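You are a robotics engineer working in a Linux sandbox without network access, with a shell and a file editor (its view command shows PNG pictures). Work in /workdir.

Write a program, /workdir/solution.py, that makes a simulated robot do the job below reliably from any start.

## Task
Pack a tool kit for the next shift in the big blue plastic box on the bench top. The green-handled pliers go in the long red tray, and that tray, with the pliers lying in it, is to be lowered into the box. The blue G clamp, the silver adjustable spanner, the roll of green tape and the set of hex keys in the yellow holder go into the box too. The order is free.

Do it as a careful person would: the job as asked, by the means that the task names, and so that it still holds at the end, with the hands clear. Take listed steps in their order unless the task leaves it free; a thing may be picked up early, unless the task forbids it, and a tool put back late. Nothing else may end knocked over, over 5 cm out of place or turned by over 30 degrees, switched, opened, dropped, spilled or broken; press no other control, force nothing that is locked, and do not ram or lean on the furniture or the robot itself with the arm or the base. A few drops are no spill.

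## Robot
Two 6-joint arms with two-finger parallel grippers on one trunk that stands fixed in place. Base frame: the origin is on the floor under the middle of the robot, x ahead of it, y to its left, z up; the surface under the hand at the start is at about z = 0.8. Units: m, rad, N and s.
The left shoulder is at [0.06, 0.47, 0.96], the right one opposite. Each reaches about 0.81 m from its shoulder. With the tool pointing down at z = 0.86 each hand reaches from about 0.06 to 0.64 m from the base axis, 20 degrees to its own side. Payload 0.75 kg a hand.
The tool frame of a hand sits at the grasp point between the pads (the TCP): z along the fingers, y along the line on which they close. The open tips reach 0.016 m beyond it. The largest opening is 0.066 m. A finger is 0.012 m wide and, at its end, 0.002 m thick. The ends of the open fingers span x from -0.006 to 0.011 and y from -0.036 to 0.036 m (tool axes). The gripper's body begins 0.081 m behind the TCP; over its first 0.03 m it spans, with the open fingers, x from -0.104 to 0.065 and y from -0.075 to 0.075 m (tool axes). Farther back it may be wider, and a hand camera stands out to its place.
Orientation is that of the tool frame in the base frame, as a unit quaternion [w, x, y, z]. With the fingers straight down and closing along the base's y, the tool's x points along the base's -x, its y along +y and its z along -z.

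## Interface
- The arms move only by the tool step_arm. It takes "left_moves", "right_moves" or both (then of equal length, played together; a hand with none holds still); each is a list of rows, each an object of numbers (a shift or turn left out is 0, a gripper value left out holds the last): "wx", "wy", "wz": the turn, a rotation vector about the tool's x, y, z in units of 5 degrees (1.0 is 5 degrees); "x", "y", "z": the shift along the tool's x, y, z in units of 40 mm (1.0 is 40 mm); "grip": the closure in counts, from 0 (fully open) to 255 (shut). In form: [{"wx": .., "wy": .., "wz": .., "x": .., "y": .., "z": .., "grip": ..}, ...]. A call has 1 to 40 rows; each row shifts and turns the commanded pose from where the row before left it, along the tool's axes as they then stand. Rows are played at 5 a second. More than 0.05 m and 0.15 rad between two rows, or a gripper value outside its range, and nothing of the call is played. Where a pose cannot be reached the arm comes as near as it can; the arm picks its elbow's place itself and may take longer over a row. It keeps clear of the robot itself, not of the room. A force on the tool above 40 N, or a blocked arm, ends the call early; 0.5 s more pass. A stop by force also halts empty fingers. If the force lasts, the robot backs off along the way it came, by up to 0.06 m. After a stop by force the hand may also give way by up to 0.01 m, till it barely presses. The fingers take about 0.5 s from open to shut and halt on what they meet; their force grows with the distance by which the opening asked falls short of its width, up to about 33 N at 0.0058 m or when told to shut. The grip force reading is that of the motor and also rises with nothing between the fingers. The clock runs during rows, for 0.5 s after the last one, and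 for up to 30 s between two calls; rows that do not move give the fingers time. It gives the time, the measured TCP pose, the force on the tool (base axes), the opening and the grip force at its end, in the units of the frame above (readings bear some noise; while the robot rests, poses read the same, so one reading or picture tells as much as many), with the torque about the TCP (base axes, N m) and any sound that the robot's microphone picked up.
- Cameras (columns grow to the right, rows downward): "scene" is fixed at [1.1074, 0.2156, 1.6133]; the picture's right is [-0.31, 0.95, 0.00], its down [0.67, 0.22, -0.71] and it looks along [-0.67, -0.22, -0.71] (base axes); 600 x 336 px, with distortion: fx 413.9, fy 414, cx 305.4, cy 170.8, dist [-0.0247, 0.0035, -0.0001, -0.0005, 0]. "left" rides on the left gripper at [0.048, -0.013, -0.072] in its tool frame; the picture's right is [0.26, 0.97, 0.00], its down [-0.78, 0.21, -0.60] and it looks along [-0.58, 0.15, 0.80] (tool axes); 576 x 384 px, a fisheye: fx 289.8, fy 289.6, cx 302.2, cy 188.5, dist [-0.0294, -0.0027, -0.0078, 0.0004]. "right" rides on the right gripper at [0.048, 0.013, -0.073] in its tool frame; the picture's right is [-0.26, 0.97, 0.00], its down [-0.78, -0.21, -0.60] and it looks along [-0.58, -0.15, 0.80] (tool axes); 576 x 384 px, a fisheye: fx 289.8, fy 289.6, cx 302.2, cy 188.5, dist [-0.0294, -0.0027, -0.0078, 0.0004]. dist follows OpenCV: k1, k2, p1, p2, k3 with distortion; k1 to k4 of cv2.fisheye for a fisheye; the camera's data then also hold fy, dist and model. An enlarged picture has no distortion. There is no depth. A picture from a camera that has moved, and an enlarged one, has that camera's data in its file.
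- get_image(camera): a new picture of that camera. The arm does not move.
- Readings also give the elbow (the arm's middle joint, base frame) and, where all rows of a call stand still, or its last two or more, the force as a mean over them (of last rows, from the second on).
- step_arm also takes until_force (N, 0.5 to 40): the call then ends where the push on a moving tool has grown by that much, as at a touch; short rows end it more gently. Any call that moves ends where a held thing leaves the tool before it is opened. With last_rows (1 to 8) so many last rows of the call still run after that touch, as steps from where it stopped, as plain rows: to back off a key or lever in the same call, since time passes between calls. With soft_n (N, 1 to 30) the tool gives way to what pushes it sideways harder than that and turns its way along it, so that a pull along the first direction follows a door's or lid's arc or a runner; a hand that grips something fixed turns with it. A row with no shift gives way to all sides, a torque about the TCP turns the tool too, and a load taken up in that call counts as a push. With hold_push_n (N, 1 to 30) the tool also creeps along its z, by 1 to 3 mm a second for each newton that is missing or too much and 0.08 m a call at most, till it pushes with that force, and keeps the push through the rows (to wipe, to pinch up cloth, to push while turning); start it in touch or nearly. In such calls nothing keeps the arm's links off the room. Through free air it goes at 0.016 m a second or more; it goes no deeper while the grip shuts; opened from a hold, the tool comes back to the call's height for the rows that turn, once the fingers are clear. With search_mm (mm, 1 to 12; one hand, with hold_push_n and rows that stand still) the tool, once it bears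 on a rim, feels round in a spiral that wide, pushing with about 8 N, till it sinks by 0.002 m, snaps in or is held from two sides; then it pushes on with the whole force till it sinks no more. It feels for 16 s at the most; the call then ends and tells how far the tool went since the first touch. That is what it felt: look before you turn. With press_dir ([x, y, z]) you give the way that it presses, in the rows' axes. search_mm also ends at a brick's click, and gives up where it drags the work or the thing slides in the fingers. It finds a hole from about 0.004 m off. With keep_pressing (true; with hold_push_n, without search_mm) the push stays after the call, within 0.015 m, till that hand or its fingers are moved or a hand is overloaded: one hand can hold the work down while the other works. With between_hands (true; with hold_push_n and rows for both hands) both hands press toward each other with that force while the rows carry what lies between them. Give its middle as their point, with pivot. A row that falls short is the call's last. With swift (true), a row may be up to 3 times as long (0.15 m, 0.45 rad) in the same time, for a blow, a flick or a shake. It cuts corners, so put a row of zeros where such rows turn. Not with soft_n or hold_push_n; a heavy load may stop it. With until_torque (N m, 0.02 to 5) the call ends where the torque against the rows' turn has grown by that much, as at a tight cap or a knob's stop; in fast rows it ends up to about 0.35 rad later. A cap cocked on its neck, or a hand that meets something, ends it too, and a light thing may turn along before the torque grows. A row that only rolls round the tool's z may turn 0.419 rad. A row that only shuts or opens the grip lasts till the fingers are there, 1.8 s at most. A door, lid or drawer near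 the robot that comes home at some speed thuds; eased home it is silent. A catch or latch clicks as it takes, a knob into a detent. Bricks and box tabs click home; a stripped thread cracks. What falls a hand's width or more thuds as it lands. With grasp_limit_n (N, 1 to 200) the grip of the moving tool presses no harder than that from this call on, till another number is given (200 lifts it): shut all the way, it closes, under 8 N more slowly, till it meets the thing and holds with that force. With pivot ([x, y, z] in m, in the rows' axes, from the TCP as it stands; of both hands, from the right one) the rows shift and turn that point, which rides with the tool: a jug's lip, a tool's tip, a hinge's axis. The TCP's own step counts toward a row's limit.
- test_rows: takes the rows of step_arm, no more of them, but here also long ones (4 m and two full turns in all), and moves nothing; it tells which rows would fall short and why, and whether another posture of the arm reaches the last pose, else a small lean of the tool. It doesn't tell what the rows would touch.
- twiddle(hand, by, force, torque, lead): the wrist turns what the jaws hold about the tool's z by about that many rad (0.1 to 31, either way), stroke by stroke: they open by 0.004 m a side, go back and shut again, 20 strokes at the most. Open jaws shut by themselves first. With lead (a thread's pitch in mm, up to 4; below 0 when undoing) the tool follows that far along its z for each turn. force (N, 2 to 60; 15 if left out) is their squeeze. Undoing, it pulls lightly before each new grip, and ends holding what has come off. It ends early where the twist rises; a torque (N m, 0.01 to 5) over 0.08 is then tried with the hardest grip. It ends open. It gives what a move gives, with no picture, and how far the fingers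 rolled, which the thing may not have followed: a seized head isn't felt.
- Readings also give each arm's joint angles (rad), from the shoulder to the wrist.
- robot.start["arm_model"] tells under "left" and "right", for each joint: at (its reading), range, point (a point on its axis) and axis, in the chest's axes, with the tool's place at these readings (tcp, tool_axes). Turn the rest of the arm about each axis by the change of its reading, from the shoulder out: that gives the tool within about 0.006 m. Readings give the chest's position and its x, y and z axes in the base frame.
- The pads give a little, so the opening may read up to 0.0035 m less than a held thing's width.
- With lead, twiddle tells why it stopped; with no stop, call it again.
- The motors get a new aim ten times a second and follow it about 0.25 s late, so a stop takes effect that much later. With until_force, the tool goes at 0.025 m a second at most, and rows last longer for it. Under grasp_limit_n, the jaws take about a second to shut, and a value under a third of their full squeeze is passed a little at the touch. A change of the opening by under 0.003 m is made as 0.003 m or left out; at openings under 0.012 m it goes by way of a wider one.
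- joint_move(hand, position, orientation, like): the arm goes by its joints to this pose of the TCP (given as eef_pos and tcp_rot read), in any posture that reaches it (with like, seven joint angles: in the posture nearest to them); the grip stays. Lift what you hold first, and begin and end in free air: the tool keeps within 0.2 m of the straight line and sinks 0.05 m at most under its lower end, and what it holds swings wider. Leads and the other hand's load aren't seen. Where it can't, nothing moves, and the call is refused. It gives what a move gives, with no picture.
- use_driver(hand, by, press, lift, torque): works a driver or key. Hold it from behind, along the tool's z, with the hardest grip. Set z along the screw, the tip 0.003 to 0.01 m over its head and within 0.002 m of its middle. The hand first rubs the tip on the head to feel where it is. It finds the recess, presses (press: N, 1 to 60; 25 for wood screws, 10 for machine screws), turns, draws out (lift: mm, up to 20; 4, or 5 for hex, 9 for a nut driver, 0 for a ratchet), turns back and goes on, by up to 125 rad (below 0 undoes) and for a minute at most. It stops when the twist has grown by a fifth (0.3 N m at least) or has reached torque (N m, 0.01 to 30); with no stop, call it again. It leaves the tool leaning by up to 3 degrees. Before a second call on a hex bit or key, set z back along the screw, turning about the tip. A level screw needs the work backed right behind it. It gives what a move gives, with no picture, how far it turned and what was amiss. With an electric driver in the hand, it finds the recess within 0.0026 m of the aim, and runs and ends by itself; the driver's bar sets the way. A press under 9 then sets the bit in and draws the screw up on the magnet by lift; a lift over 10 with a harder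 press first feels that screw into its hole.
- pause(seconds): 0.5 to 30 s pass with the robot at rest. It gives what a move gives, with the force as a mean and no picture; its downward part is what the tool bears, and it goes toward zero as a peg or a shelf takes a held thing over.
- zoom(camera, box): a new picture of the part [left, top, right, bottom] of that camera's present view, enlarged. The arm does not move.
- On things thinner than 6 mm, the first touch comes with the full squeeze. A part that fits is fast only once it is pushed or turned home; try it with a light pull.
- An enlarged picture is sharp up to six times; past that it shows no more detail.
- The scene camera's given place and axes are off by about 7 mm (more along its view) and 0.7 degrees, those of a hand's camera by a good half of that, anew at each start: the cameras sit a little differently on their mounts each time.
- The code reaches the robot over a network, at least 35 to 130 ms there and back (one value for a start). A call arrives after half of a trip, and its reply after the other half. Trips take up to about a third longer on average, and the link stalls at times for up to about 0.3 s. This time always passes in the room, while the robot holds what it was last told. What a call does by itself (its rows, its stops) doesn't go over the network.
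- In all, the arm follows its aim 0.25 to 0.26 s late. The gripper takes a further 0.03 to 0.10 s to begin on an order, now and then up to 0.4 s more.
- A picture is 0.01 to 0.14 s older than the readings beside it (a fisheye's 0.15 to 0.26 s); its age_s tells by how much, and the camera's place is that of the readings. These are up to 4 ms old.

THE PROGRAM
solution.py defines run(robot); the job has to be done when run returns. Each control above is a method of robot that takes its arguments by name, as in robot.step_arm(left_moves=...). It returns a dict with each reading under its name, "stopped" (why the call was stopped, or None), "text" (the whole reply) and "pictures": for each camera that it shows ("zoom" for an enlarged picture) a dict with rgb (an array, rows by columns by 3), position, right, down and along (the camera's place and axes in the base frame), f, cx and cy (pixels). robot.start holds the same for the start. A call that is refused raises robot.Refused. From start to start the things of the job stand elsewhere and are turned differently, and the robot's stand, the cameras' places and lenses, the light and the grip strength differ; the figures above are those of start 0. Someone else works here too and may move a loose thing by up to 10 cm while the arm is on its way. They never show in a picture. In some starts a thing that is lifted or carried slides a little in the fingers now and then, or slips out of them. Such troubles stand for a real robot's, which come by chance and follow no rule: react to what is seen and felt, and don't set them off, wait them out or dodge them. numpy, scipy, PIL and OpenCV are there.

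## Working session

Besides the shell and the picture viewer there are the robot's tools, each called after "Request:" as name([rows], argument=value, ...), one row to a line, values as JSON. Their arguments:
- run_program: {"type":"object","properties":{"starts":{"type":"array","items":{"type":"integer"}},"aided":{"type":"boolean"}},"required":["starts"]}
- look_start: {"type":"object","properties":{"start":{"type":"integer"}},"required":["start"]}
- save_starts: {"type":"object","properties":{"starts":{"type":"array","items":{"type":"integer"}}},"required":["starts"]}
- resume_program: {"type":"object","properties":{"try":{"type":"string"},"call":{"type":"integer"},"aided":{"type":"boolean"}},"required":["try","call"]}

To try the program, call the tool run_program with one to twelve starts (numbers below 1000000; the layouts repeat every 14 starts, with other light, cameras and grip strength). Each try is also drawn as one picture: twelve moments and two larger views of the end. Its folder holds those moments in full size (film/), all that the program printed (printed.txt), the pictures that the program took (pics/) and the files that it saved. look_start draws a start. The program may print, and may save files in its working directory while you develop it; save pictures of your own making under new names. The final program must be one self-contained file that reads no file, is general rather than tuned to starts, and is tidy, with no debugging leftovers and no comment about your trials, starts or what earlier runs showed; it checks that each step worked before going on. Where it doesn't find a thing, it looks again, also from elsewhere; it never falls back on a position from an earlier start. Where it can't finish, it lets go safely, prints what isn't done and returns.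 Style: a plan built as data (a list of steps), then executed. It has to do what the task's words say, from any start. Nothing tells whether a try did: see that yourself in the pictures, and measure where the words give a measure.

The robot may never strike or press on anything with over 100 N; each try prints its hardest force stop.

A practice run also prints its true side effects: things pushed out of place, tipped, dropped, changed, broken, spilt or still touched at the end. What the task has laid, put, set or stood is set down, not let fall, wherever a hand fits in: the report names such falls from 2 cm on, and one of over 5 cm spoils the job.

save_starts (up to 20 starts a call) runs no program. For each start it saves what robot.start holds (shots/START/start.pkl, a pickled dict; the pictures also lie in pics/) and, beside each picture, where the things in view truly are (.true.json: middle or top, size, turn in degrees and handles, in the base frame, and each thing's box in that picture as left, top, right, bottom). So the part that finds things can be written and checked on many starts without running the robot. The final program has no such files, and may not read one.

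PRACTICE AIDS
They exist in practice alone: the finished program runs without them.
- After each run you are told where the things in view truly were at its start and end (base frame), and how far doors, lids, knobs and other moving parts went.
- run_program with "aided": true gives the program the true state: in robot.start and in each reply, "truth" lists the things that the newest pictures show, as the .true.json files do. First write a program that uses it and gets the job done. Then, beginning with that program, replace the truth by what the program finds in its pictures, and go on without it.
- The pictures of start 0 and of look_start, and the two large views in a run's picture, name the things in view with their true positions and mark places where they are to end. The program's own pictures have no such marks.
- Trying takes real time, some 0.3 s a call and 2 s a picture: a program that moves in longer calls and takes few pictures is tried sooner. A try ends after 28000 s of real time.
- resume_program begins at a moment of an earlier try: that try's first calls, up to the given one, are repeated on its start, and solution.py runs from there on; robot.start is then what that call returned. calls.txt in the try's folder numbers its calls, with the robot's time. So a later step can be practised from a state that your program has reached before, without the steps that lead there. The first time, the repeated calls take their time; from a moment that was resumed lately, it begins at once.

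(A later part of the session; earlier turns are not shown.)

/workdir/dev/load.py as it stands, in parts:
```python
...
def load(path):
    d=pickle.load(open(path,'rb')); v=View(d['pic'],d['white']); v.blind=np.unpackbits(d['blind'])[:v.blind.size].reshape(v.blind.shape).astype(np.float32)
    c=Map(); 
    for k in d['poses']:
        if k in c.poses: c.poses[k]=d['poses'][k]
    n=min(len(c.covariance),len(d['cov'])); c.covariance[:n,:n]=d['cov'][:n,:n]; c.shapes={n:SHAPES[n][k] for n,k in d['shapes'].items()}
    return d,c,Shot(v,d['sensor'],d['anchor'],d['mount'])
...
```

```bash
cd /workdir; cat dev/p2.py
```

```text
# ---------------------------------------------------------------- the map

LEVEL = spread(60, 60, 0.6, 0.3, 0.3, 40)       # a thing that lies flat, but anywhere
ASKEW = spread(60, 60, 12, 10, 10, 40)          # one that may lie on another
JUST_LAID = spread(6, 6, 1.5, 1.5, 1.5, 4)
CERTAIN, SURE, LIKELY = 0.88, 0.7, 0.5          # scores of a match


@dataclass(eq=False)
class Shot:
    """A view, with the sensor that took it and where that was said to be."""
    view: View
    sensor: str
    anchor: np.ndarray      # the scene camera's stated pose, or the hand's reading
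    mount: np.ndarray       # the camera in the anchor's frame


class Map:
    """Kalman filter over the poses of the things and the errors of the scene camera and the arms."""

    def __init__(self):
        names = ["scene", *SIDES, *SHAPES]
        self.slots = {name: np.arange(6 * k, 6 * k + 6) for k, name in enumerate(names)}
        self.poses = {name: np.eye(4) for name in names}
        self.shapes = {}                        # of the things whose place is known
        self.covariance = np.zeros((6 * len(names),) * 2)
        self.loosen("scene", spread(9, 9, 9, 0.7, 0.7, 0.7))
        for side in SIDES:
            self.loosen(side, spread(4, 4, 4, 2.5, 2.5, 2.5))

    def loosen(self, name, covariance):
        self.covariance[np.ix_(self.slots[name], self.slots[name])] += covariance

    def put(self, name, shape, pose, covariance):
        self.covariance[self.slots[name]] = self.covariance[:, self.slots[name]] = 0
        self.shapes[name], self.poses[name] = shape, pose
        self.loosen(name, covariance)

    def forget(self, name):
        self.shapes.pop(name, None)

    def camera(self, shot):
        return nudge(shot.anchor, self.poses[shot.sensor]) @ shot.mount

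    def within(self, pose, holder):
        """Whether a pose lies inside the walls of the box or the tray."""
        if holder not in self.shapes:
            return False
        shape, at = self.shapes[holder], (inv(self.poses[holder]) @ pose)[:3, 3]
        return shape.inset(at) > 0 and at[2] < shape.height

    def contents(self, holder):
        """The things that lie in a thing."""
        if holder not in self.shapes or not self.shapes[holder].hollow:
            return []
        return [name for name in self.shapes if name not in (holder, "box") and self.within(self.poses[name], holder)]

    def level(self, name, pose):
        """The height of what the named thing would lie on there."""
        for holder in ("tray", "box"):
            if name not in (holder, "box") and self.within(pose, holder):
                return self.poses[holder][2, 3] + self.shapes[holder].hollow[2]
        return BENCH

    def hidden(self, shot, name):
        """A test for points, in the camera's frame, that walls hide from it."""
        walls = [(self.shapes[holder], inv(self.poses[holder]) @ self.camera(shot))
                 for holder in ("box", "tray") if holder in self.shapes and name not in (holder, "box")]
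        if not walls:
            return None
        return lambda points: np.any([shape.hides(apply(pose, points), pose[:3, 3]) for shape, pose in walls], 0)

    def sensitivity(self, shot, name):
        """How the thing's pose in the picture changes with each state of the filter."""
        pose = self.poses[name]
        lever = pose[:3, 3] - shot.anchor[:3, 3]
        back = np.kron(np.eye(2), pose[:3, :3].T)
        carry = np.eye(6)
        carry[:3, 3:] = np.cross(np.eye(3), lever).T
        jacobian = np.zeros((6, len(self.covariance)))
        jacobian[:, self.slots[name]], jacobian[:, self.slots[shot.sensor]] = back, -back @ carry
        return jacobian

    def absorb(self, shot, name, match, gate=30):
        """Take in a match, unless it contradicts the map."""
        eye = inv(match.pose)[:3, 3]
        noise = 2 * match.noise + spread(0.6, 0.6, 0.6, 0.6, 0.6, 0.4)
        noise[:3, :3] += np.outer(eye, eye) * 0.007 ** 2
        before, change = dict(self.poses), np.zeros(len(self.covariance))
        for _ in range(3):
            jacobian = self.sensitivity(shot, name)
            miss = untwist(inv(self.poses[name]) @ self.camera(shot) @ match.pose) + match.offset + jacobian @ change
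            weight = inv(jacobian @ self.covariance @ jacobian.T + noise)
            gain = self.covariance @ jacobian.T @ weight
            change = gain @ miss
            self.poses = {key: nudge(pose, twist(change[self.slots[key]])) for key, pose in before.items()}
        if miss @ weight @ miss > gate:
            self.poses = before
            return False
        self.covariance -= gain @ jacobian @ self.covariance
        self.covariance = (self.covariance + self.covariance.T) / 2
        return True

    def adopt(self, shot, name, shape, match):
        """Take in a match as a fresh sighting, wherever the thing was thought to be."""
        pose = self.camera(shot) @ match.pose
        yaw, before, contents = yaw_of(pose), self.poses[name], self.contents(name)
        if shape.period:
            yaw = yaw_of(before) + wrap(yaw - yaw_of(before), shape.period)
        lying = flat(*pose[:2, 3], yaw, self.level(name, pose))
        for covariance, gate in ((LEVEL, 30), (ASKEW, np.inf)):
            self.put(name, shape, lying, covariance)
            if self.absorb(shot, name, match, gate):
                break
        for other in contents:
            self.put(other, self.shapes[other], self.poses[name] @ inv(before) @ self.poses[other], JUST_LAID)

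    def track(self, shot, name):
        """Match a thing near where it is thought to be; gives the match if that holds."""
        shape, pose = self.shapes[name], inv(self.camera(shot)) @ self.poses[name]
        jacobian = self.sensitivity(shot, name)
        covariance = jacobian @ self.covariance @ jacobian.T + spread(2, 2, 2, 1, 1, 1)
        doubt = np.sqrt(np.diag(covariance))
        reach = 2.5 * (doubt[:3].max() + doubt[3:].max() * shape.radius) * shot.view.f / norm(pose[:3, 3])
        match = fit(shot.view, shape.colour, shape.contour, pose, covariance, reach, self.hidden(shot, name))
        if match.support > SURE and match.in_view > 0.2 and self.absorb(shot, name, match):
            return match
        return None

    def seek(self, shot, name, area):
        """The shapes and matches by which a thing may show in an area, the best first."""
        camera, hidden, found = self.camera(shot), self.hidden(shot, name), []
        for shape in SHAPES[name]:
            for pose in candidates(shot.view, camera, shape, BENCH, area, hidden):
                pose[2, 3] = self.level(name, pose)
                match = fit(shot.view, shape.colour, shape.contour, inv(camera) @ pose,
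                            spread(20, 20, 8, 2, 2, 9), 11, hidden)
                found.append((shape, match))
                if match.score > CERTAIN:
                    return found[-1:]
        return sorted(found, key=lambda item: -item[1].score)


def around(pose, reach):
    return tuple((centre - reach, centre + reach) for centre in pose[:2, 3])


# ---------------------------------------------------------------- the arms

UPRIGHT = np.diag([-1.0, 1, -1, 1])         # between the tool frame and the hand frame
UPPER_ARM, FOREARM, WRIST = 0.306, 0.300, 0.200
REACH = 0.592                               # from the shoulder to the wrist
ROW_KEYS, ROW_UNITS = ("x", "y", "z", "wx", "wy", "wz"), np.repeat([0.04, 5 * DEG], 3)
CRUISE = BENCH + 0.19                       # height of the TCP on its way


class Trouble(Exception):
    """A step did not go as planned."""


class Link:
    """The robot, with its latest readings."""

    def __init__(self, robot):
        self.robot, self.readings = robot, robot.start

    def call(self, control, **arguments):
        try:
            reply = getattr(self.robot, control)(**arguments)
        except self.robot.Refused as refusal:
            raise Trouble(f"{control} was refused: {refusal}") from refusal
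        if "left_eef_pos" in reply:
            self.readings = reply
        return reply


class Arm:
    """One arm, moved by the true poses of its hand."""

    def __init__(self, side, link, chart):
        self.side, self.link, self.chart = side, link, chart
        self.load = None                    # the Load that it carries
        self.lead = np.zeros(6)             # of the joints' aims, against their friction
        start = link.readings
        chest = frame(np.transpose(start["chest axes"]), start["chest position"])
        self.shoulder = apply(chest, start["arm_model"][side]["point"][1])
        self.sign = 1 if side == "left" else -1
        self.home = flat(self.shoulder[0] + 0.22, self.shoulder[1] - 0.07 * self.sign, 0, BENCH + 0.27)
        self.mount = inv(self.reading) @ View(start["pictures"][side]).stated
        self.mount[:3, 3] = (-0.048, -0.0128 * self.sign, 0.0725)

    @property
    def reading(self):
        w, *xyz = self.read("tcp_rot")
        return frame(Rotation.from_quat([*xyz, w]).as_matrix(), self.read("eef_pos")) @ UPRIGHT

    @property
    def pose(self):
        return nudge(self.reading, self.chart.poses[self.side])

    def read(self, name):
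        return self.link.readings[f"{self.side}_{name}"]

    def parts(self):
        """The hand and the forearm as convex parts in the base frame."""
        ends = np.array([self.read("elbow"), apply(self.pose, (0, 0, WRIST))])
        hand = [apply(self.pose, part) for part in HAND_BLOCKS + finger_blocks(self.read("width"))]
        return hand + tube([(*end, 0.045, 0.045) for end in ends])

    def as_read(self, poses):
        """The readings at which the hand truly has these poses."""
        error, poses = self.chart.poses[self.side], np.array(poses)
        poses[..., :3, :3] = error[:3, :3].T @ poses[..., :3, :3]
        poses[..., :3, 3] -= error[:3, 3]
        return poses

    def span(self, readings):
        """From the shoulder to the wrist."""
        return readings[..., :3, 3] + WRIST * readings[..., :3, 2] - self.shoulder

    def joints(self, readings):
        """Heading, rise of the upper arm, bend of the elbow, and the wrist's roll, pitch and turn."""
        span = self.span(readings)
        length = norm(span, axis=-1)
        bend = np.arccos(np.clip((length ** 2 - UPPER_ARM ** 2 - FOREARM ** 2) / (2 * UPPER_ARM * FOREARM), -1, 1))
        rise = np.arcsin(span[..., 2] / length) + np.arctan2(np.sin(bend), UPPER_ARM / FOREARM + np.cos(bend))
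        heading = np.arctan2(span[..., 1], span[..., 0])
        x, y, z = np.moveaxis(readings[..., :3, :3], (-2, -1), (0, 1))
        x, y = np.cos(heading) * x + np.sin(heading) * y, np.cos(heading) * y - np.sin(heading) * x
        x, z = np.cos(rise - bend) * x + np.sin(rise - bend) * z, np.cos(rise - bend) * z - np.sin(rise - bend) * x
        wrist = np.arctan2(-y[2], z[2]), np.arcsin(np.clip(x[2], -1, 1)), np.arctan2(-x[1], x[0])
        return np.stack([heading, rise, bend, *wrist], -1)

    def reading_at(self, joints):
        heading, rise, bend = joints[:3]
        upper_arm = frame(turn([0, 0, heading]) @ turn([0, -rise, 0]), self.shoulder) @ shift(x=UPPER_ARM)
        forearm = frame(turn([0, bend, 0])) @ shift(x=FOREARM)
        return upper_arm @ forearm @ frame(Rotation.from_euler("XYZ", joints[3:]).as_matrix()) @ shift(z=-WRIST)

    def friction(self, reading):
        """How far each joint's aim has to lead it before it moves; the shoulder's grows with its load."""
        return np.array([1.5, 2 + 36 * norm(self.span(reading)[:2]), 6, 0, 3, 3]) * 1e-3

    def strain(self, poses):
        """How hard these poses are on the arm's reach and its wrist; infinite if out of range."""
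        readings = self.as_read(poses)
        length = norm(self.span(readings), axis=-1)
        *_, roll, pitch, yaw = np.moveaxis(self.joints(readings), -1, 0)
        bent = np.arccos(-np.sin(pitch))
        turned = np.abs(yaw) + 0.5 * np.abs(roll)
        cost = 2 * ramp(length, 0.54, REACH) ** 2 + ramp(turned, 60 * DEG, 140 * DEG) ** 2 + ramp(bent, 1.8, 2.1)
        possible = (0.17 < length) & (length < REACH) & (turned < 140 * DEG) & (0.4 < bent) & (bent < 2.1)
        return np.where(possible, cost, np.inf)

    def drawn_in(self, reading, reach=REACH):
        """The reading, moved level toward the shoulder as far as the arm's reach asks."""
        span = self.span(reading)
        excess = max(0, 1 - np.sqrt(max(reach ** 2 - span[2] ** 2, 0)) / norm(span[:2]))
        return shift(*(-excess * span[:2])) @ reading

    def line(self, start, goal, pace):
        """Readings from start to goal: straight, and turning the way that the wrist allows."""
        ends = []
        for reading in (start, goal):
            heading = np.arctan2(*self.span(reading)[1::-1])
            yaw = heading + wrap(yaw_of(reading) - heading)
            ends.append(np.r_[untwist(frame(turn([0, 0, -yaw]) @ reading[:3, :3], reading[:3, 3])), yaw])
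        change = ends[1] - ends[0]
        count = int(max(norm(change[:3]) / pace, norm(change[3:]) / (4 * pace))) + 1
        between = [ends[0] + change * share for share in np.arange(1, count + 1) / count]
        return [self.drawn_in(frame(turn([0, 0, p[6]]) @ turn(p[3:6]), p[:3]), REACH + 0.003) for p in between]

    def play(self, rows, **options):
        """Play rows; gives why they were stopped, if they were."""
        for first in range(0, len(rows), 40):
            before = self.reading
            reply = self.link.call("step_arm", **{self.side + "_moves": rows[first:first + 40]}, **options)
            moved = untwist(inv(before) @ self.reading)
            self.chart.loosen(self.side, spread(3, 3, 3, 1, 1, 1) * (norm(moved[:3]) / 0.3 + norm(moved[3:]) / 1.5))
            if reply["stopped"]:
                return reply["stopped"]
        return None

    def move(self, *poses, pace=0.03, **options):
        """Go through the poses, leading each joint by its friction; gives why the arm was stopped, if it was."""
        path = [self.reading]
        for goal in self.as_read(poses):
            path += self.line(path[-1], goal, pace)
        joints, lead = self.joints(np.array(path)), self.lead
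        aims = [self.reading_at(joints[0] + lead)]
        for reading, before, after in zip(path[1:], joints, joints[1:]):
            lead = np.clip(lead + 12 * (after - before), -self.friction(reading), self.friction(reading))
            aims.append(self.reading_at(after + lead))
        rows = []
        for before, after in zip(aims, aims[1:]):
            step = untwist(UPRIGHT @ inv(before) @ after @ UPRIGHT)
            parts = int(max(norm(step[:3]) / 0.045, norm(step[3:]) / 0.14)) + 1
            rows += [dict(zip(ROW_KEYS, (step / parts / ROW_UNITS).tolist()))] * parts
        stopped = self.play(rows + [{}] * 2, **options)
        reached, friction = self.joints(self.reading), self.friction(self.reading)
        self.lead = np.clip(lead + (joints[-1] - reached) * (np.abs(reached - joints[0]) < 0.02), -friction, friction)
        if stopped:
            self.lead = friction * [0, -1, 0, 0, 0, 0]
        return stopped

    def go(self, *poses, **options):
        """Go through the poses in free air."""
        stopped = self.move(*poses, **options)
        if stopped:
            raise Trouble(f"the {self.side} arm was stopped: {stopped}")

    def lower(self, goal, pace=0.03):
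        """Go down to a pose, feeling for a touch once the joints are moving; gives how much is left."""
        self.go(shift(z=-0.004) @ self.pose)
        self.move(goal, pace=pace, until_force=10)
        return self.pose[2, 3] - goal[2, 3]

    def settle(self, goal, tolerance, tries=4):
        """Correct the hand's pose until it is at the goal."""
        for _ in range(tries):
            miss = untwist(inv(self.pose) @ goal)
            if norm(miss[:3]) < tolerance and norm(miss[3:]) < tolerance / 0.12:
                return
            self.go(goal)

    def fingers(self, opening, **options):
        count = float(np.clip(255 * (1 - opening / FULL_OPENING), 0, 255))
        return self.play([{"grip": count}, {}], **options)


# ---------------------------------------------------------------- choosing grips and places

def wire(part, step=0.01):
    """Points along the edges of a block."""
    pairs = [(a, a | bit) for a in range(8) for bit in (1, 2, 4) if not a & bit]
    return np.vstack([np.linspace(part[a], part[b], int(norm(part[a] - part[b]) / step) + 2) for a, b in pairs])


BODY = np.vstack([wire(part) for part in HAND_BLOCKS])
PINCH = np.array([-0.003, 0, -0.012])       # where the fingers press, in the hand frame


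def hand_points(opening):
    return np.vstack([BODY] + [wire(part, 0.006) for part in finger_blocks(opening)])


def crowding(gap, least, wanted):
    """The cost of a gap: none if it is as wanted, infinite under the least."""
    return np.where(gap < least, np.inf, 3 * (1 - ramp(gap, least, wanted)) ** 2)


@dataclass(eq=False)
class Hold:
    """An arm's hand on a thing."""
    arm: Arm
    name: str
    shape: Shape
    grip: Grip
    pose: np.ndarray        # of the hand in the thing's frame
    cost: float


@dataclass(eq=False)
class Load:
    """A thing that is being carried."""
    hold: Hold              # as it was taken
    pose: np.ndarray        # of the hand in the thing's frame, as last seen
    origin: np.ndarray      # of the thing where it was taken
    contents: dict          # the poses, in its frame, of what lies in it

    def levelled(self):
        """The hold as it will be once the thing lies flat again: with its slide, without its droop."""
        pinch = apply(self.hold.pose, PINCH)
        slide = self.hold.pose @ inv(self.pose)
        level = frame(turn([0, 0, yaw_of(slide)]), apply(slide, pinch)) @ shift(*-pinch)
        return replace(self.hold, pose=inv(level) @ self.hold.pose)


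def hand_on(grip, flip, pitch, roll):
    """The hand's pose in a thing's frame, at a grip and with a lean in degrees."""
    rotation = Rotation.from_euler("ZYX", [grip.yaw + flip, pitch * DEG, roll * DEG]).as_matrix()
    tips = block((-0.008, 0.002), (-grip.opening / 2, grip.opening / 2), (-TIP,)) @ rotation.T
    x, y, _ = rotation @ PINCH
    return frame(rotation, (grip.x - x, grip.y - y, grip.tip_height - tips[:, 2].min()))


def clearance_cost(chart, points, ignore):
    """The cost of how near points in the base frame come to the things."""
    cost = 0.0
    for name, shape in chart.shapes.items():
        near = apply(inv(chart.poses[name]), points)
        near = near[(near[:, 2] < shape.height + 0.04) & (norm(near[:, :2], axis=1) < shape.radius + 0.04)]
        if name not in ignore and len(near):
            cost += crowding(shape.distance(near), *((0.006, 0.03) if shape.height > 0.05 else (-0.002, 0.012)))
    return cost


def tray_grips(chart):
    """Pinches of the tray's long walls, the cheapest beside the weight of the pliers."""
    weight = apply(inv(chart.poses["tray"]) @ chart.poses["pliers"], (0.012, 0, 0))[0] * 0.75
    return [Grip(x, y, 0, 0.0025, 0.013, 0.007, ((x - weight) / 0.03) ** 2, roll=8)
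            for x in weight + np.arange(-0.04, 0.041, 0.01) for y in (-0.031, 0.031)]


def holds_on(chart, arms, name):
    """The ways in which the arms can take a thing where it lies, the easiest first."""
    lying, holds = chart.poses[name], []
    for grip in tray_grips(chart) if name == "tray" else chart.shapes[name].grips:
        points = hand_points(grip.opening)
        pitches = [p for p in (0, 10, -10, 18, -18, 25, -25, 32, -32, 38, -38, 44, -44) if abs(p) <= grip.pitch]
        rolls = [r for r in (0, 8, -8, 16, -16, 24, -24, 30, -30) if abs(r) <= grip.roll]
        for flip, pitch, roll in itertools.product((0, np.pi), pitches, rolls):
            pose = hand_on(grip, flip, pitch, roll)
            strains = [(arm, arm.strain(shift(z=0.03) @ lying @ pose)) for arm in arms]
            strains = [(arm, strain) for arm, strain in strains if np.isfinite(strain)]
            if strains:
                cost = grip.cost + (pitch / grip.pitch) ** 2 + 2 * abs(roll / max(grip.roll, 1))
                cost += crowding(apply(pose, BODY)[:, 2].min(), 0.008, 0.025)
                cost += clearance_cost(chart, apply(lying @ pose, points), [name])
                holds += [Hold(arm, name, chart.shapes[name], grip, pose, cost + strain)
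                          for arm, strain in strains if np.isfinite(cost)]
    return sorted(holds, key=lambda hold: hold.cost)


class Places:
    """Where on the box's floor a thing can be laid with one of its holds, in the box's frame."""

    def __init__(self, chart, holds):
        shape = holds[0].shape
        length, width, floor = BOX.hollow
        walls = np.array([length, width, length, width]) / 2
        grid = [np.arange(-(size // 0.024), size // 0.024 + 1) * 0.012 for size in (length, width)]
        x, y, turns = (column.ravel() for column in np.meshgrid(*grid, np.arange(len(HEADINGS))))
        spun = (np.arange(len(HEADINGS)) - turns[:, None]) % len(HEADINGS)
        moved = np.c_[x, y] @ DIRECTIONS.T
        room = (walls - (shape.extents[spun] + moved)[:, ::QUARTER]).min(1)
        x, y, turns, spun, moved, room = (column[room > 0.008] for column in (x, y, turns, spun, moved, room))
        self.poses = np.array([flat(0, 0, yaw, floor) for yaw in HEADINGS])[turns]
        self.poses[:, 0, 3], self.poses[:, 1, 3] = x, y
        self.outlines = shape.extents[spun] + moved
        self.fingers = self.outlines.copy()
        self.costs, self.holds = np.full(len(x), np.inf), np.full(len(x), None)
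        over_rim = shift(z=BOX.height + 0.01) @ chart.poses["box"] @ self.poses
        for hold in holds:
            points = apply(hold.pose, hand_points(hold.grip.width + 0.02))
            low = extents(points[points[:, 2] < BOX.height + 0.012])
            gap = (walls - low[spun[:, ::QUARTER]] - moved[:, ::QUARTER]).min(1)
            costs = hold.cost + crowding(gap, 0.008, 0.035)
            better = np.flatnonzero(costs < self.costs)
            costs[better] += hold.arm.strain(over_rim[better] @ hold.pose)
            better = better[costs[better] < self.costs[better]]
            self.costs[better], self.holds[better] = costs[better], hold
            self.fingers[better] = extents(points[points[:, 2] < 0.03])[spun[better]] + moved[better]
        self.costs += crowding(room, 0.008, 0.03)
        keep = np.isfinite(self.costs)
        for column in ("poses", "outlines", "fingers", "costs", "holds"):
            setattr(self, column, getattr(self, column)[keep])

    def beside(self, outline_there):
        """What it costs at each place that something with these extents lies in the box."""
        opposite = np.roll(outline_there, 2 * QUARTER)
        gap = np.minimum((-self.outlines - opposite).max(1), (-self.fingers - opposite).max(1) + 0.005)
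        return crowding(np.maximum(gap, 0), 0, 0.025) + 20 * ramp(-gap, -0.004, 0.004) + 300 * np.maximum(-gap, 0)

    def best(self, there, count):
        """The cheapest places that differ from each other, with their costs."""
        costs = self.costs + sum(self.beside(outline_there) for outline_there in there)
        for _ in range(count):
            k = np.argmin(costs)
            if np.isfinite(costs[k]):
                yield k, costs[k]
            costs = np.where(np.abs(self.outlines - self.outlines[k]).max(1) < 0.03, np.inf, costs)


def arrange(places, there):
    """Lay out things in the box in their order; gives the first one's hold and pose in the box."""
    layouts = [(0.0, there, None)]
    for options in places:
        count = 8 if len(layouts) > 1 else 30
        layouts = sorted(((total + cost, taken + [options.outlines[k]], first or (options.holds[k], options.poses[k]))
                          for total, taken, first in layouts for k, cost in options.best(taken, count)),
                         key=lambda layout: layout[0])[:30]
        if not layouts:
            raise Trouble("no place in the box can be reached")
    return layouts[0][2]
```

```bash
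cd /workdir; cat dev/p3.py; cat dev/devlog.py; cat solution.py
```

```text
# ---------------------------------------------------------------- the job

def at_height(pose, z):
    return shift(z=z - pose[2, 3]) @ pose


def apart(a, b):
    """How far two poses differ, with a turn counted at 0.1 m from its axis."""
    difference = untwist(inv(a) @ b)
    return norm(difference[:3]) + 0.1 * norm(difference[3:])


class Job:
    """The skills of which the plan is made."""

    def __init__(self, robot):
        self.link, self.chart = Link(robot), Map()
        self.arms = [Arm(side, self.link, self.chart) for side in SIDES]
        self.start = robot.start["pictures"]
        self.scene = View(self.start["scene"])
        self.whites = {}

    # ---- looking

    def hand_shot(self, arm, picture=None):
        if picture is None:
            self.link.call("pause", seconds=0.5)
            picture = self.link.call("get_image", camera=arm.side)["pictures"][arm.side]
        view = View(picture, self.whites.get(arm.side))
        view.cover(finger_blocks(arm.read("width")), inv(arm.mount))
        shot = Shot(view, arm.side, arm.reading, arm.mount)
        if arm.load:
            self.check_load(arm, shot)
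            shape = arm.load.hold.shape
            view.cover(shape.seen + shape.bare, inv(arm.load.pose @ arm.mount))
        return shot

    def scene_shot(self, area):
        """An enlarged picture of an area of the bench, or None if the scene camera does not see it."""
        camera = nudge(self.scene.stated, self.chart.poses["scene"])
        pixels = self.scene.pixels(apply(inv(camera), block(*area, (BENCH, BENCH + 0.03))))
        size = self.scene.blind.shape[::-1]
        low, high = np.clip(pixels.min(0), 0, size), np.clip(pixels.max(0), 0, size)
        if (high - low).min() < 20:
            return None
        reply = self.link.call("zoom", camera="scene", box=[int(edge) for edge in (*low, *high)])
        view = View(reply["pictures"]["zoom"], self.scene.white)
        shot = Shot(view, "scene", view.stated, np.eye(4))
        for arm in self.arms:
            view.cover(arm.parts(), inv(self.chart.camera(shot)))
        return shot

    def search(self, name, shots, area):
        """Put a thing on the map where it shows best in these shots."""
        best = None
        for shot in filter(None, shots):
            for shape, match in self.chart.seek(shot, name, area)[:1]:
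                if best is None or match.score > best[2].score:
                    best = shot, shape, match
            if best and best[2].score > CERTAIN:
                break
        if best is None or best[2].score < LIKELY:
            return False
        self.chart.adopt(best[0], name, *best[1:])
        return True

    def refresh(self, shot, target):
        """Bring the map up to date with a shot; tells whether it showed the target."""
        chart, shown = self.chart, False
        if target in chart.shapes and target != "box":
            chart.loosen(target, spread(4, 4, 0, 0, 0, 3))
        for name in [name for name in SHAPES if name in chart.shapes]:
            match = chart.track(shot, name)
            if not match and name == target:
                for shape, other in chart.seek(shot, name, around(chart.poses[name], 0.12))[:1]:
                    if other.score > SURE:
                        chart.adopt(shot, name, shape, other)
                        match = other
            shown |= name == target and bool(match)
        return shown

    def lookout(self, arm, point, bearing=0.0):
        """A pose from which the hand camera sees a point on the bench."""
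        heading = np.arctan2(*(point[:2] - arm.shoulder[:2])[::-1]) + bearing
        return arm.drawn_in(flat(*point[:2], heading, CRUISE + 0.01) @ shift(x=-0.06), 0.575)

    def nearest_arm(self, point):
        return min(self.arms, key=lambda arm: norm(point[:2] - arm.shoulder[:2]))

    def vantages(self):
        """Shots that together cover the work area, from ever more places."""
        for arm in self.arms:
            self.travel(arm, arm.home)
        for ys in ((-0.6, -0.1), (0.1, 0.6), (-0.25, 0.25)):
            yield self.scene_shot(((0.25, 0.8), ys))
        for arm in self.arms:
            yield self.hand_shot(arm)
        for point in itertools.product((0.4, 0.62), (-0.5, -0.3, -0.1, 0.1, 0.3, 0.5)):
            arm = self.nearest_arm(np.array(point))
            self.travel(arm, self.lookout(arm, np.array(point)))
            yield self.hand_shot(arm)

    def inspect(self, name):
        """Look at a thing from above; if it is not where it was, seek it."""
        for bearing in (0, 0.5, -0.5):
            if name not in self.chart.shapes and not self.search(name, self.vantages(), WORK_AREA):
                break
            point = self.chart.poses[name][:3, 3]
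            arm = self.nearest_arm(point)
            self.travel(arm, self.lookout(arm, point, bearing))
            if self.refresh(self.hand_shot(arm), name):
                return
            self.chart.forget(name)
        raise Trouble(f"the {name} cannot be found")

    def survey(self):
        shot = Shot(self.scene, "scene", self.scene.stated, np.eye(4))
        self.search("box", [shot], WORK_AREA)
        for arm in self.arms:
            view = View(self.start[arm.side])
            arm.mount, _ = calibrate_mount(view, arm.mount, arm.read("width"))
            self.refresh(self.hand_shot(arm, self.start[arm.side]), "box")
        shots = list(itertools.islice(self.vantages(), 5))
        for arm, shot in zip(self.arms, shots[3:]):
            self.whites[arm.side] = shot.view.white
        for name in SHAPES:
            if name in self.chart.shapes or self.search(name, shots, WORK_AREA):
                for shot in filter(None, shots):
                    self.chart.track(shot, name)

    # ---- handling

    def rise(self, arm):
        if arm.pose[2, 3] < CRUISE - 0.02:
            arm.go(at_height(arm.pose, CRUISE), pace=0.015)

    def travel(self, arm, goal):
        for other in self.arms:
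            if other is not arm and apart(other.pose, other.home) > 0.05:
                self.rise(other)
                other.go(other.home)
        if apart(arm.pose, goal) > 0.02:
            self.rise(arm)
            arm.go(goal, pace=0.02 if arm.load else 0.03)

    def check_load(self, arm, shot):
        """Measure how the carried thing lies in the hand."""
        load, shape = arm.load, arm.load.hold.shape
        match = fit(shot.view, shape.colour, shape.contour, inv(load.pose @ arm.mount),
                    spread(4, 3, 3, 6, 10, 5), 40, pivot=load.pose @ shift(*PINCH))
        if match.support > LIKELY:
            load.pose = inv(arm.mount @ match.pose)

    def pick(self, hold):
        arm, name, chart = hold.arm, hold.name, self.chart

        def goal():
            return chart.poses[name] @ hold.pose

        planned = goal()
        arm.fingers(hold.grip.opening)
        self.travel(arm, at_height(planned, CRUISE))
        self.refresh(self.hand_shot(arm), None)
        arm.settle(at_height(goal(), CRUISE), 4 * MM, 1)
        if arm.lower(shift(z=0.04) @ goal()) > 0.015:
            raise Trouble(f"something is in the way of the {name}")
        if not self.refresh(self.hand_shot(arm), name) or apart(goal(), planned) > 0.025:
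            raise Trouble(f"the {name} is no longer where it was")
        arm.settle(shift(z=0.028) @ goal(), 1.5 * MM)
        if arm.lower(shift(z=0.003) @ goal()) > 0.008:
            raise Trouble(f"the fingers came down on the {name}")
        arm.settle(goal(), 1.5 * MM)
        arm.fingers(0)
        if abs(arm.read("width") - hold.grip.width) > 0.012:
            raise Trouble(f"the fingers missed the {name}")
        lying = chart.poses[name]
        taken = replace(hold, pose=inv(lying) @ arm.pose)
        arm.load = Load(taken, taken.pose, lying, {other: inv(lying) @ chart.poses[other] for other in chart.contents(name)})
        for other in (name, *arm.load.contents):
            chart.forget(other)
        arm.go(shift(z=0.04) @ arm.pose, pace=0.008)
        self.hand_shot(arm)
        return arm

    def release(self, arm, gap):
        """Let go of the load where it is, and draw the hand out."""
        load, chart = arm.load, self.chart
        lying = arm.pose @ inv(load.levelled().pose)
        lying = flat(*lying[:2, 3], yaw_of(lying), chart.level(load.hold.name, lying))
        arm.fingers(arm.read("width") + gap)
        arm.load = None
        chart.put(load.hold.name, load.hold.shape, lying, JUST_LAID)
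        for other, pose in load.contents.items():
            chart.put(other, SHAPES[other][0], lying @ pose, JUST_LAID)
        arm.go(shift(z=0.04) @ arm.pose, pace=0.008)
        self.rise(arm)
        arm.fingers(FULL_OPENING)

    def lay(self, arm, holder, seat):
        """Set the carried thing down at a pose in the holder's frame."""
        chart, snug = self.chart, holder == "tray"

        def goal():
            return chart.poses[holder] @ seat @ arm.load.levelled().pose

        self.travel(arm, at_height(goal(), CRUISE))
        self.refresh(self.hand_shot(arm), holder)
        arm.settle(at_height(goal(), CRUISE), 4 * MM, 2)
        for height in (0.055, 0.035) if snug else (0.035,):
            if arm.lower(shift(z=height) @ goal()) > 0.015:
                raise Trouble(f"something is in the way into the {holder}")
            self.refresh(self.hand_shot(arm), holder if snug else None)
            arm.settle(shift(z=height) @ goal(), 1.2 * MM if snug else 4 * MM)
        if arm.lower(shift(z=0.001) @ goal()) > 0.012:
            raise Trouble(f"something is in the way in the {holder}")
        self.hand_shot(arm)
        self.release(arm, 0.005 if snug else 0.012)

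    def lay_in_tray(self, name):
        self.inspect("tray")
        self.inspect(name)
        options = []
        for hold, yaw in itertools.product(holds_on(self.chart, self.arms, name), (0, np.pi)):
            seat = flat(0, 0, yaw, TRAY.hollow[2]) @ shift(x=-0.012)
            goal = self.chart.poses["tray"] @ seat @ hold.pose
            cost = hold.cost + hold.arm.strain(shift(z=0.06) @ goal)
            cost += clearance_cost(self.chart, apply(goal, hand_points(hold.grip.width + 0.012)), [name, "tray"])
            options.append((cost + (hold.pose[0, 0] > 0), hold, seat))
        cost, hold, seat = min(options, key=lambda option: option[0])
        self.lay(self.pick(hold), "tray", seat)
        self.inspect(name)

    def pack(self, name, later):
        chart = self.chart
        self.inspect(name)
        holds = [holds_on(chart, self.arms, other)[:150] for other in [name] + later if other in chart.shapes]
        if not holds[0]:
            raise Trouble(f"the {name} cannot be reached")
        there = [extents(apply(inv(chart.poses["box"]) @ chart.poses[other], chart.shapes[other].corners))
                 for other in chart.contents("box") if other != name]
        hold, seat = arrange([Places(chart, ways) for ways in holds if ways], there)
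        self.lay(self.pick(hold), "box", seat)
        self.inspect(name)

    def recover(self):
        for arm in self.arms:
            if arm.load:
                goal = arm.load.origin @ arm.load.levelled().pose
                self.travel(arm, at_height(goal, CRUISE))
                arm.lower(goal)
                self.release(arm, 0.006)
            else:
                arm.fingers(arm.read("width") + 0.006)
                self.rise(arm)
                arm.fingers(FULL_OPENING)


def run(robot):
    job = Job(robot)
    job.survey()
    order = ["tray", "hex keys", "tape", "clamp", "spanner"]
    for k, name in enumerate(["pliers"] + order):
        try:
            job.lay_in_tray(name) if k == 0 else job.pack(name, order[k:])
        except Trouble as trouble:
            print(name, trouble)
            job.recover()
    for arm in job.arms:
        job.travel(arm, arm.home)
"""Development harness: logs what main.py does, with overlays, and compares with the truth when aided."""
import sys,time,os,pickle,traceback
import numpy as np, cv2
import main as M
from numpy.linalg import inv,norm
np.set_printoptions(suppress=True,linewidth=200,precision=1)
NAMES={'parts tote':'box','pin tray':'tray','pliers':'pliers','g clamp':'clamp','adjustable spanner':'spanner','insulating tape':'tape','hex key set':'hex keys','oil bottle':'bottle'}
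S=dict(n=0,truth={},t=0,views=[],job=None,calls=0)
F=None
def log(*a):
    print(f"[{S['t']:6.1f}]",*a,file=F,flush=True)
def p6(T):
    yaw=M.yaw_of(T); lean=M.untwist(M.frame(M.turn([0,0,-yaw])@T[:3,:3]))[3:5]
    return '(%.1f %.1f %.1f | %.1f %.1f yaw %.1f)'%(*(T[:3,3]*1000),*np.degrees(lean),np.degrees(yaw))
def wrap(obj,name,after=None,before=None):
    f=getattr(obj,name)
    def g(*a,**k):
        if before: before(*a,**k)
        r=f(*a,**k)
        if after: after(r,*a,**k)
        return r
    setattr(obj,name,g)
def flush():
    for v in S['views']:
        cv2.imwrite(f'ov/{v.number:03d}.jpg',v.draw,[cv2.IMWRITE_JPEG_QUALITY,88])
    S['views']=S['views'][-6:]
def draw(view,colour,contour,m,label,col):
    if not hasattr(view,'draw'): return
    eye=inv(m.pose)[:3,3]; pts,ways=contour(eye,max(.003,5*norm(eye)/view.f))
    uv=view.pixels(M.apply(m.pose,pts))
    for u in uv:
        if np.isfinite(u).all() and abs(u).max()<2000: cv2.circle(view.draw,(int(round(u[0])),int(round(u[1]))),1,col,-1)
    c=np.clip(np.median(uv,0),[0,12],[480,370]); cv2.putText(view.draw,label,(int(c[0]),int(c[1])),0,.4,col,1)
def install(robot):
    global F
    F=open('log.txt','w'); os.makedirs('ov',exist_ok=True); os.makedirs('shots',exist_ok=True)
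    def truth(r):
        for t in r.get('truth') or []:
            if t['name'] in NAMES: S['truth'][NAMES[t['name']]]=t
    truth(robot.start)
    def view_init(r,v,pic,*a,**k):
        v.number=S['n']; S['n']+=1; v.draw=np.ascontiguousarray(pic['rgb'][...,::-1]); S['views'].append(v)
        cv2.putText(v.draw,str(v.number),(4,16),0,.6,(0,255,255),2)
    wrap(M.View,'__init__',view_init)
    def called(r,link,control,**k):
        S['t']=r.get('t',S['t']); truth(r); S['calls']+=1
        if control=='step_arm':
            for side in M.SIDES:
                rows=k.get(side+'_moves')
                if rows:
                    o={a:b for a,b in k.items() if 'moves' not in a}
                    S['line']=f"   #{S['calls']} {side[0]}{len(rows)}{'g' if o else ''} F {np.array(r[side+'_contact_force']).round().astype(int)} w {r[side+'_width']*1000:.1f}"+(' STOP '+r['stopped'].replace('the force on the tool changed by as much as was asked; the commanded pose now lies on the row','').replace("'s line, as far along as the tool got",'guard') if r['stopped'] else '')
                    if 'grip' in rows[0]: log(S['line'],'grip %.0f'%rows[0]['grip'])
            extra=[l for l in r['text'].split('\n') if l and not l.startswith(('t:','left_','right_','chest','left joints','right joints'))]
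            if extra: log('   TEXT',extra)
    wrap(M.Link,'call',called)
    def moved(r,arm,*poses,**k):
        d=M.untwist(inv(poses[-1])@arm.pose)
        log(S['line'],f"-> {p6(poses[-1])} miss {(arm.pose[:3,3]-poses[-1][:3,3])*1000} {np.degrees(norm(d[3:])):.1f}")
    wrap(M.Arm,'move',moved)
    fit=M.fit
    def fit2(view,colour,contour,*a,**k):
        m=fit(view,colour,contour,*a,**k); S['last']=(view,colour,contour,m); return m
    M.fit=fit2
    def err(chart,name):
        t=S['truth'].get(name)
        if not t: return ''
        P=chart.poses[name]; c=P[:3,3]+(P[:3,1]*-.0075 if name=='pliers' else 0); per=chart.shapes[name].period
        return 'err %s yaw %.1f'%((c-[*t['centre'][:2],t['foot_top_z'][0]])*1000,np.degrees(M.wrap(M.yaw_of(P)-np.radians(t['yaw']),per)) if per else 0)
    def tracked(r,chart,shot,name):
        m=S['last'][3]
        if m.in_view>.1:
            draw(*S['last'],f'{name} {m.support:.2f}',(0,255,0) if r else (0,0,255))
            log(f"  v{shot.view.number} {shot.sensor} track {name} {m.support:.2f}/{m.in_view:.2f} {'ok' if r else 'FAIL'} {p6(chart.poses[name])} {err(chart,name)}")
    wrap(M.Map,'track',tracked)
    def sought(r,chart,shot,name,area):
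        log(f"  v{shot.view.number} {shot.sensor} seek {name}",[f'{m.support:.2f}/{m.in_view:.2f}@{((chart.camera(shot)@m.pose)[:2,3]*1000).round()}' for s,m in r[:3]])
        for s,m in r[:1]: draw(shot.view,s.colour,s.contour,m,f'{name}? {m.score:.2f}',(255,0,255))
    wrap(M.Map,'seek',sought)
    wrap(M.Map,'adopt',lambda r,chart,shot,name,*a:log(f"  v{shot.view.number} adopt {name} {p6(chart.poses[name])} {err(chart,name)}"))
    def shot_done(r,job,*a,**k):
        if r is None: return
        v=r.view; e=cv2.Canny((v.blind*255).astype(np.uint8),50,100)>0; v.draw[e]=(255,255,0)
        loads={a.side:(a.load.hold.name,a.load.pose,M.SHAPES[a.load.hold.name].index(a.load.hold.shape),a.read('width')) for a in job.arms if a.load}
        pickle.dump(dict(pic=v.picture,white=v.white,blind=np.packbits(v.blind>0),sensor=r.sensor,anchor=r.anchor,mount=r.mount,poses=job.chart.poses,cov=job.chart.covariance,shapes={n:M.SHAPES[n].index(s) for n,s in job.chart.shapes.items()},loads=loads,truth=dict(S['truth']),widths={a.side:a.read('width') for a in job.arms}),open(f'shots/{v.number:03d}.pkl','wb'))
        flush()
    wrap(M.Job,'hand_shot',shot_done); wrap(M.Job,'scene_shot',shot_done)
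    def loaded(r,job,arm,shot):
        m=S['last'][3]; draw(*S['last'],f'held {m.support:.2f}',(0,255,255))
        log(f"  v{shot.view.number} held {m.support:.2f}/{m.in_view:.2f} in hand {p6(inv(arm.load.pose))} world {p6(arm.pose@inv(arm.load.pose))}")
    wrap(M.Job,'check_load',loaded)
    wrap(M.Job,'pick',before=lambda job,h:log(f"PICK {h.name} {h.arm.side} cost {h.cost:.2f} hand {p6(h.pose)} armerr {np.degrees(M.untwist(job.chart.poses[h.arm.side])[3:])} {job.chart.poses[h.arm.side][:3,3]*1000}"))
    wrap(M.Job,'lay',before=lambda job,*a:log("LAY",[p6(x) for x in a if isinstance(x,np.ndarray)]))
    wrap(M.Job,'inspect',before=lambda job,n:log("INSPECT",n,'cpu %.0f'%time.process_time()))
    wrap(M.Trouble,'__init__',before=lambda t,*a:log("TROUBLE",*a))
def run(robot):
    install(robot)
    try: M.run(robot)
    except Exception:
        traceback.print_exc(); log(traceback.format_exc())
    flush(); log('END cpu %.0f calls %d views %d'%(time.process_time(),S['calls'],S['n']))
import sys; sys.path.insert(0,'/workdir/dev')
from devlog import run
```

View /workdir/start0/pics/000_scene.png

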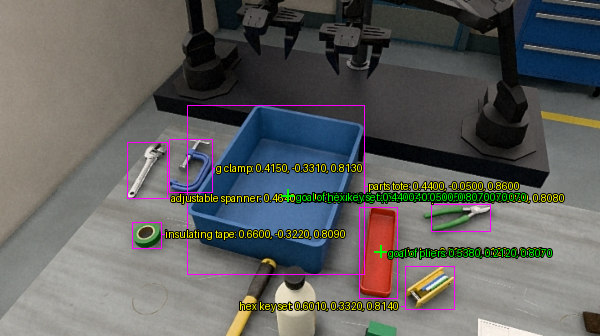

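```bash
cd /workdir; ls runs/008_start0; ls shots/0 shots/0/pics; cat shots/0/pics/000_scene.true.json | python -c "
import json,sys
d=json.load(sys.stdin)
for t in (d if isinstance(d,list) else d.get('things',d)): print(t)
" | cut -c1-330; cat dev/load.py dev/tile.py
```

```text
calls.txt
film
film.png
log.txt
ov
pics
printed.txt
shots
solution.py
shots/0:
pics
start.pkl

shots/0/pics:
000_left.json
000_left.png
000_left.true.json
000_right.json
000_right.png
000_right.true.json
000_scene.json
000_scene.png
000_scene.true.json
{'name': 'pliers', 'centre': [0.38, 0.388, 0.808], 'size': [0.173, 0.04, 0.016], 'yaw': 123.0, 'tilt': 1, 'foot_top_z': [0.798, 0.817], 'handles': [[0.396, 0.35, 0.807]], 'box': [431, 204, 490, 231]}
{'name': 'pin tray', 'centre': [0.538, 0.212, 0.812], 'size': [0.23, 0.065, 0.025], 'yaw': -174.0, 'tilt': 0, 'foot_top_z': [0.8, 0.825], 'box': [359, 207, 397, 298]}
{'name': 'parts tote', 'centre': [0.44, -0.05, 0.86], 'size': [0.3, 0.4, 0.12], 'yaw': -90.0, 'tilt': 0, 'foot_top_z': [0.8, 0.92], 'box': [187, 105, 364, 274]}
{'name': 'g clamp', 'centre': [0.415, -0.331, 0.813], 'size': [0.194, 0.099, 0.027], 'yaw': 5.0, 'tilt': 0, 'foot_top_z': [0.8, 0.827], 'handles': [[0.436, -0.291, 0.81]], 'box': [169, 139, 212, 192]}
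{'name': 'adjustable spanner', 'centre': [0.464, -0.45, 0.808], 'size': [0.208, 0.056, 0.015], 'yaw': -170.0, 'tilt': 0, 'foot_top_z': [0.8, 0.815], 'handles': [[0.501, -0.445, 0.805]], 'box': [127, 142, 167, 198]}
{'name': 'insulating tape', 'centre': [0.66, -0.322, 0.809], 'size': [0.062, 0.062, 0.019], 'yaw': 139.0, 'tilt': 0, 'foot_top_z': [0.8, 0.819], 'box': [132, 222, 161, 248]}
{'name': 'hex key set', 'centre': [0.601, 0.332, 0.814], 'size': [0.105, 0.036, 0.028], 'yaw': -39.0, 'tilt': 0, 'foot_top_z': [0.8, 0.828], 'box': [405, 266, 454, 309]}
from main import *
import pickle,glob
from tile import tile
np.set_printoptions(suppress=True,linewidth=200,precision=2)
def load(path):
    d=pickle.load(open(path,'rb')); v=View(d['pic'],d['white']); v.blind=np.unpackbits(d['blind'])[:v.blind.size].reshape(v.blind.shape).astype(np.float32)
    c=Map(); 
    for k in d['poses']:
        if k in c.poses: c.poses[k]=d['poses'][k]
    n=min(len(c.covariance),len(d['cov'])); c.covariance[:n,:n]=d['cov'][:n,:n]; c.shapes={n:SHAPES[n][k] for n,k in d['shapes'].items()}
    return d,c,Shot(v,d['sensor'],d['anchor'],d['mount'])
def tpose(t,name):
    P=flat(*t['centre'][:2],t['yaw']*DEG,max(t['foot_top_z'][0],.8))
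    return P@shift(y=.0075) if name=='pliers' else P
def crop(shot,shape,pose,scale=None,colour=False,size=300,draw=True):
    v=shot.view; eye=inv(pose)[:3,3]; pts,ways=shape.contour(eye,.003); uv=v.pixels(apply(pose,pts))
    d,found,inv_,_=v.edges(shape.colour,pose,pts,ways,3); slack=max(1.5,1.2*MM*v.f/norm(eye))
    lo,hi=uv.min(0),uv.max(0); c=(lo+hi)/2; k=size/((hi-lo).max()*1.3)
    A=np.array([[k,0,size/2-k*c[0]],[0,k,size/2-k*c[1]]])
    src=v.picture['rgb'][...,::-1] if not colour else cv2.cvtColor(cv2.normalize(v.colour(shape.colour),None,0,255,cv2.NORM_MINMAX).astype(np.uint8),cv2.COLOR_GRAY2BGR)
    im=cv2.warpAffine(np.ascontiguousarray(src),A,(size,size),flags=cv2.INTER_CUBIC)
    if draw:
      for u,f,i,dd in zip(uv,found,inv_,d):
        p=A@[*u,1]; cv2.circle(im,(int(p[0]),int(p[1])),1,(255,255,0) if not i else (0,255,0) if f and abs(dd)<slack else (0,255,255) if f else (0,0,255),-1)
    return im
import sys,cv2,numpy as np
def tile(ims,cols,out,labels=None):
    ims=[cv2.imread(i) if isinstance(i,str) else i for i in ims]
    H=max(i.shape[0] for i in ims);W=max(i.shape[1] for i in ims)
    rows=(len(ims)+cols-1)//cols
    o=np.zeros((rows*H,cols*W,3),np.uint8)
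    for k,i in enumerate(ims):
        r,c=divmod(k,cols); o[r*H:r*H+i.shape[0],c*W:c*W+i.shape[1]]=i
        if labels: cv2.putText(o,str(labels[k]),(c*W+4,r*H+16),0,.5,(0,255,255),1)
    cv2.imwrite(out,o)
if __name__=='__main__':
    tile(sys.argv[3:],int(sys.argv[2]),sys.argv[1],[s.split('/')[-1] for s in sys.argv[3:]])
```

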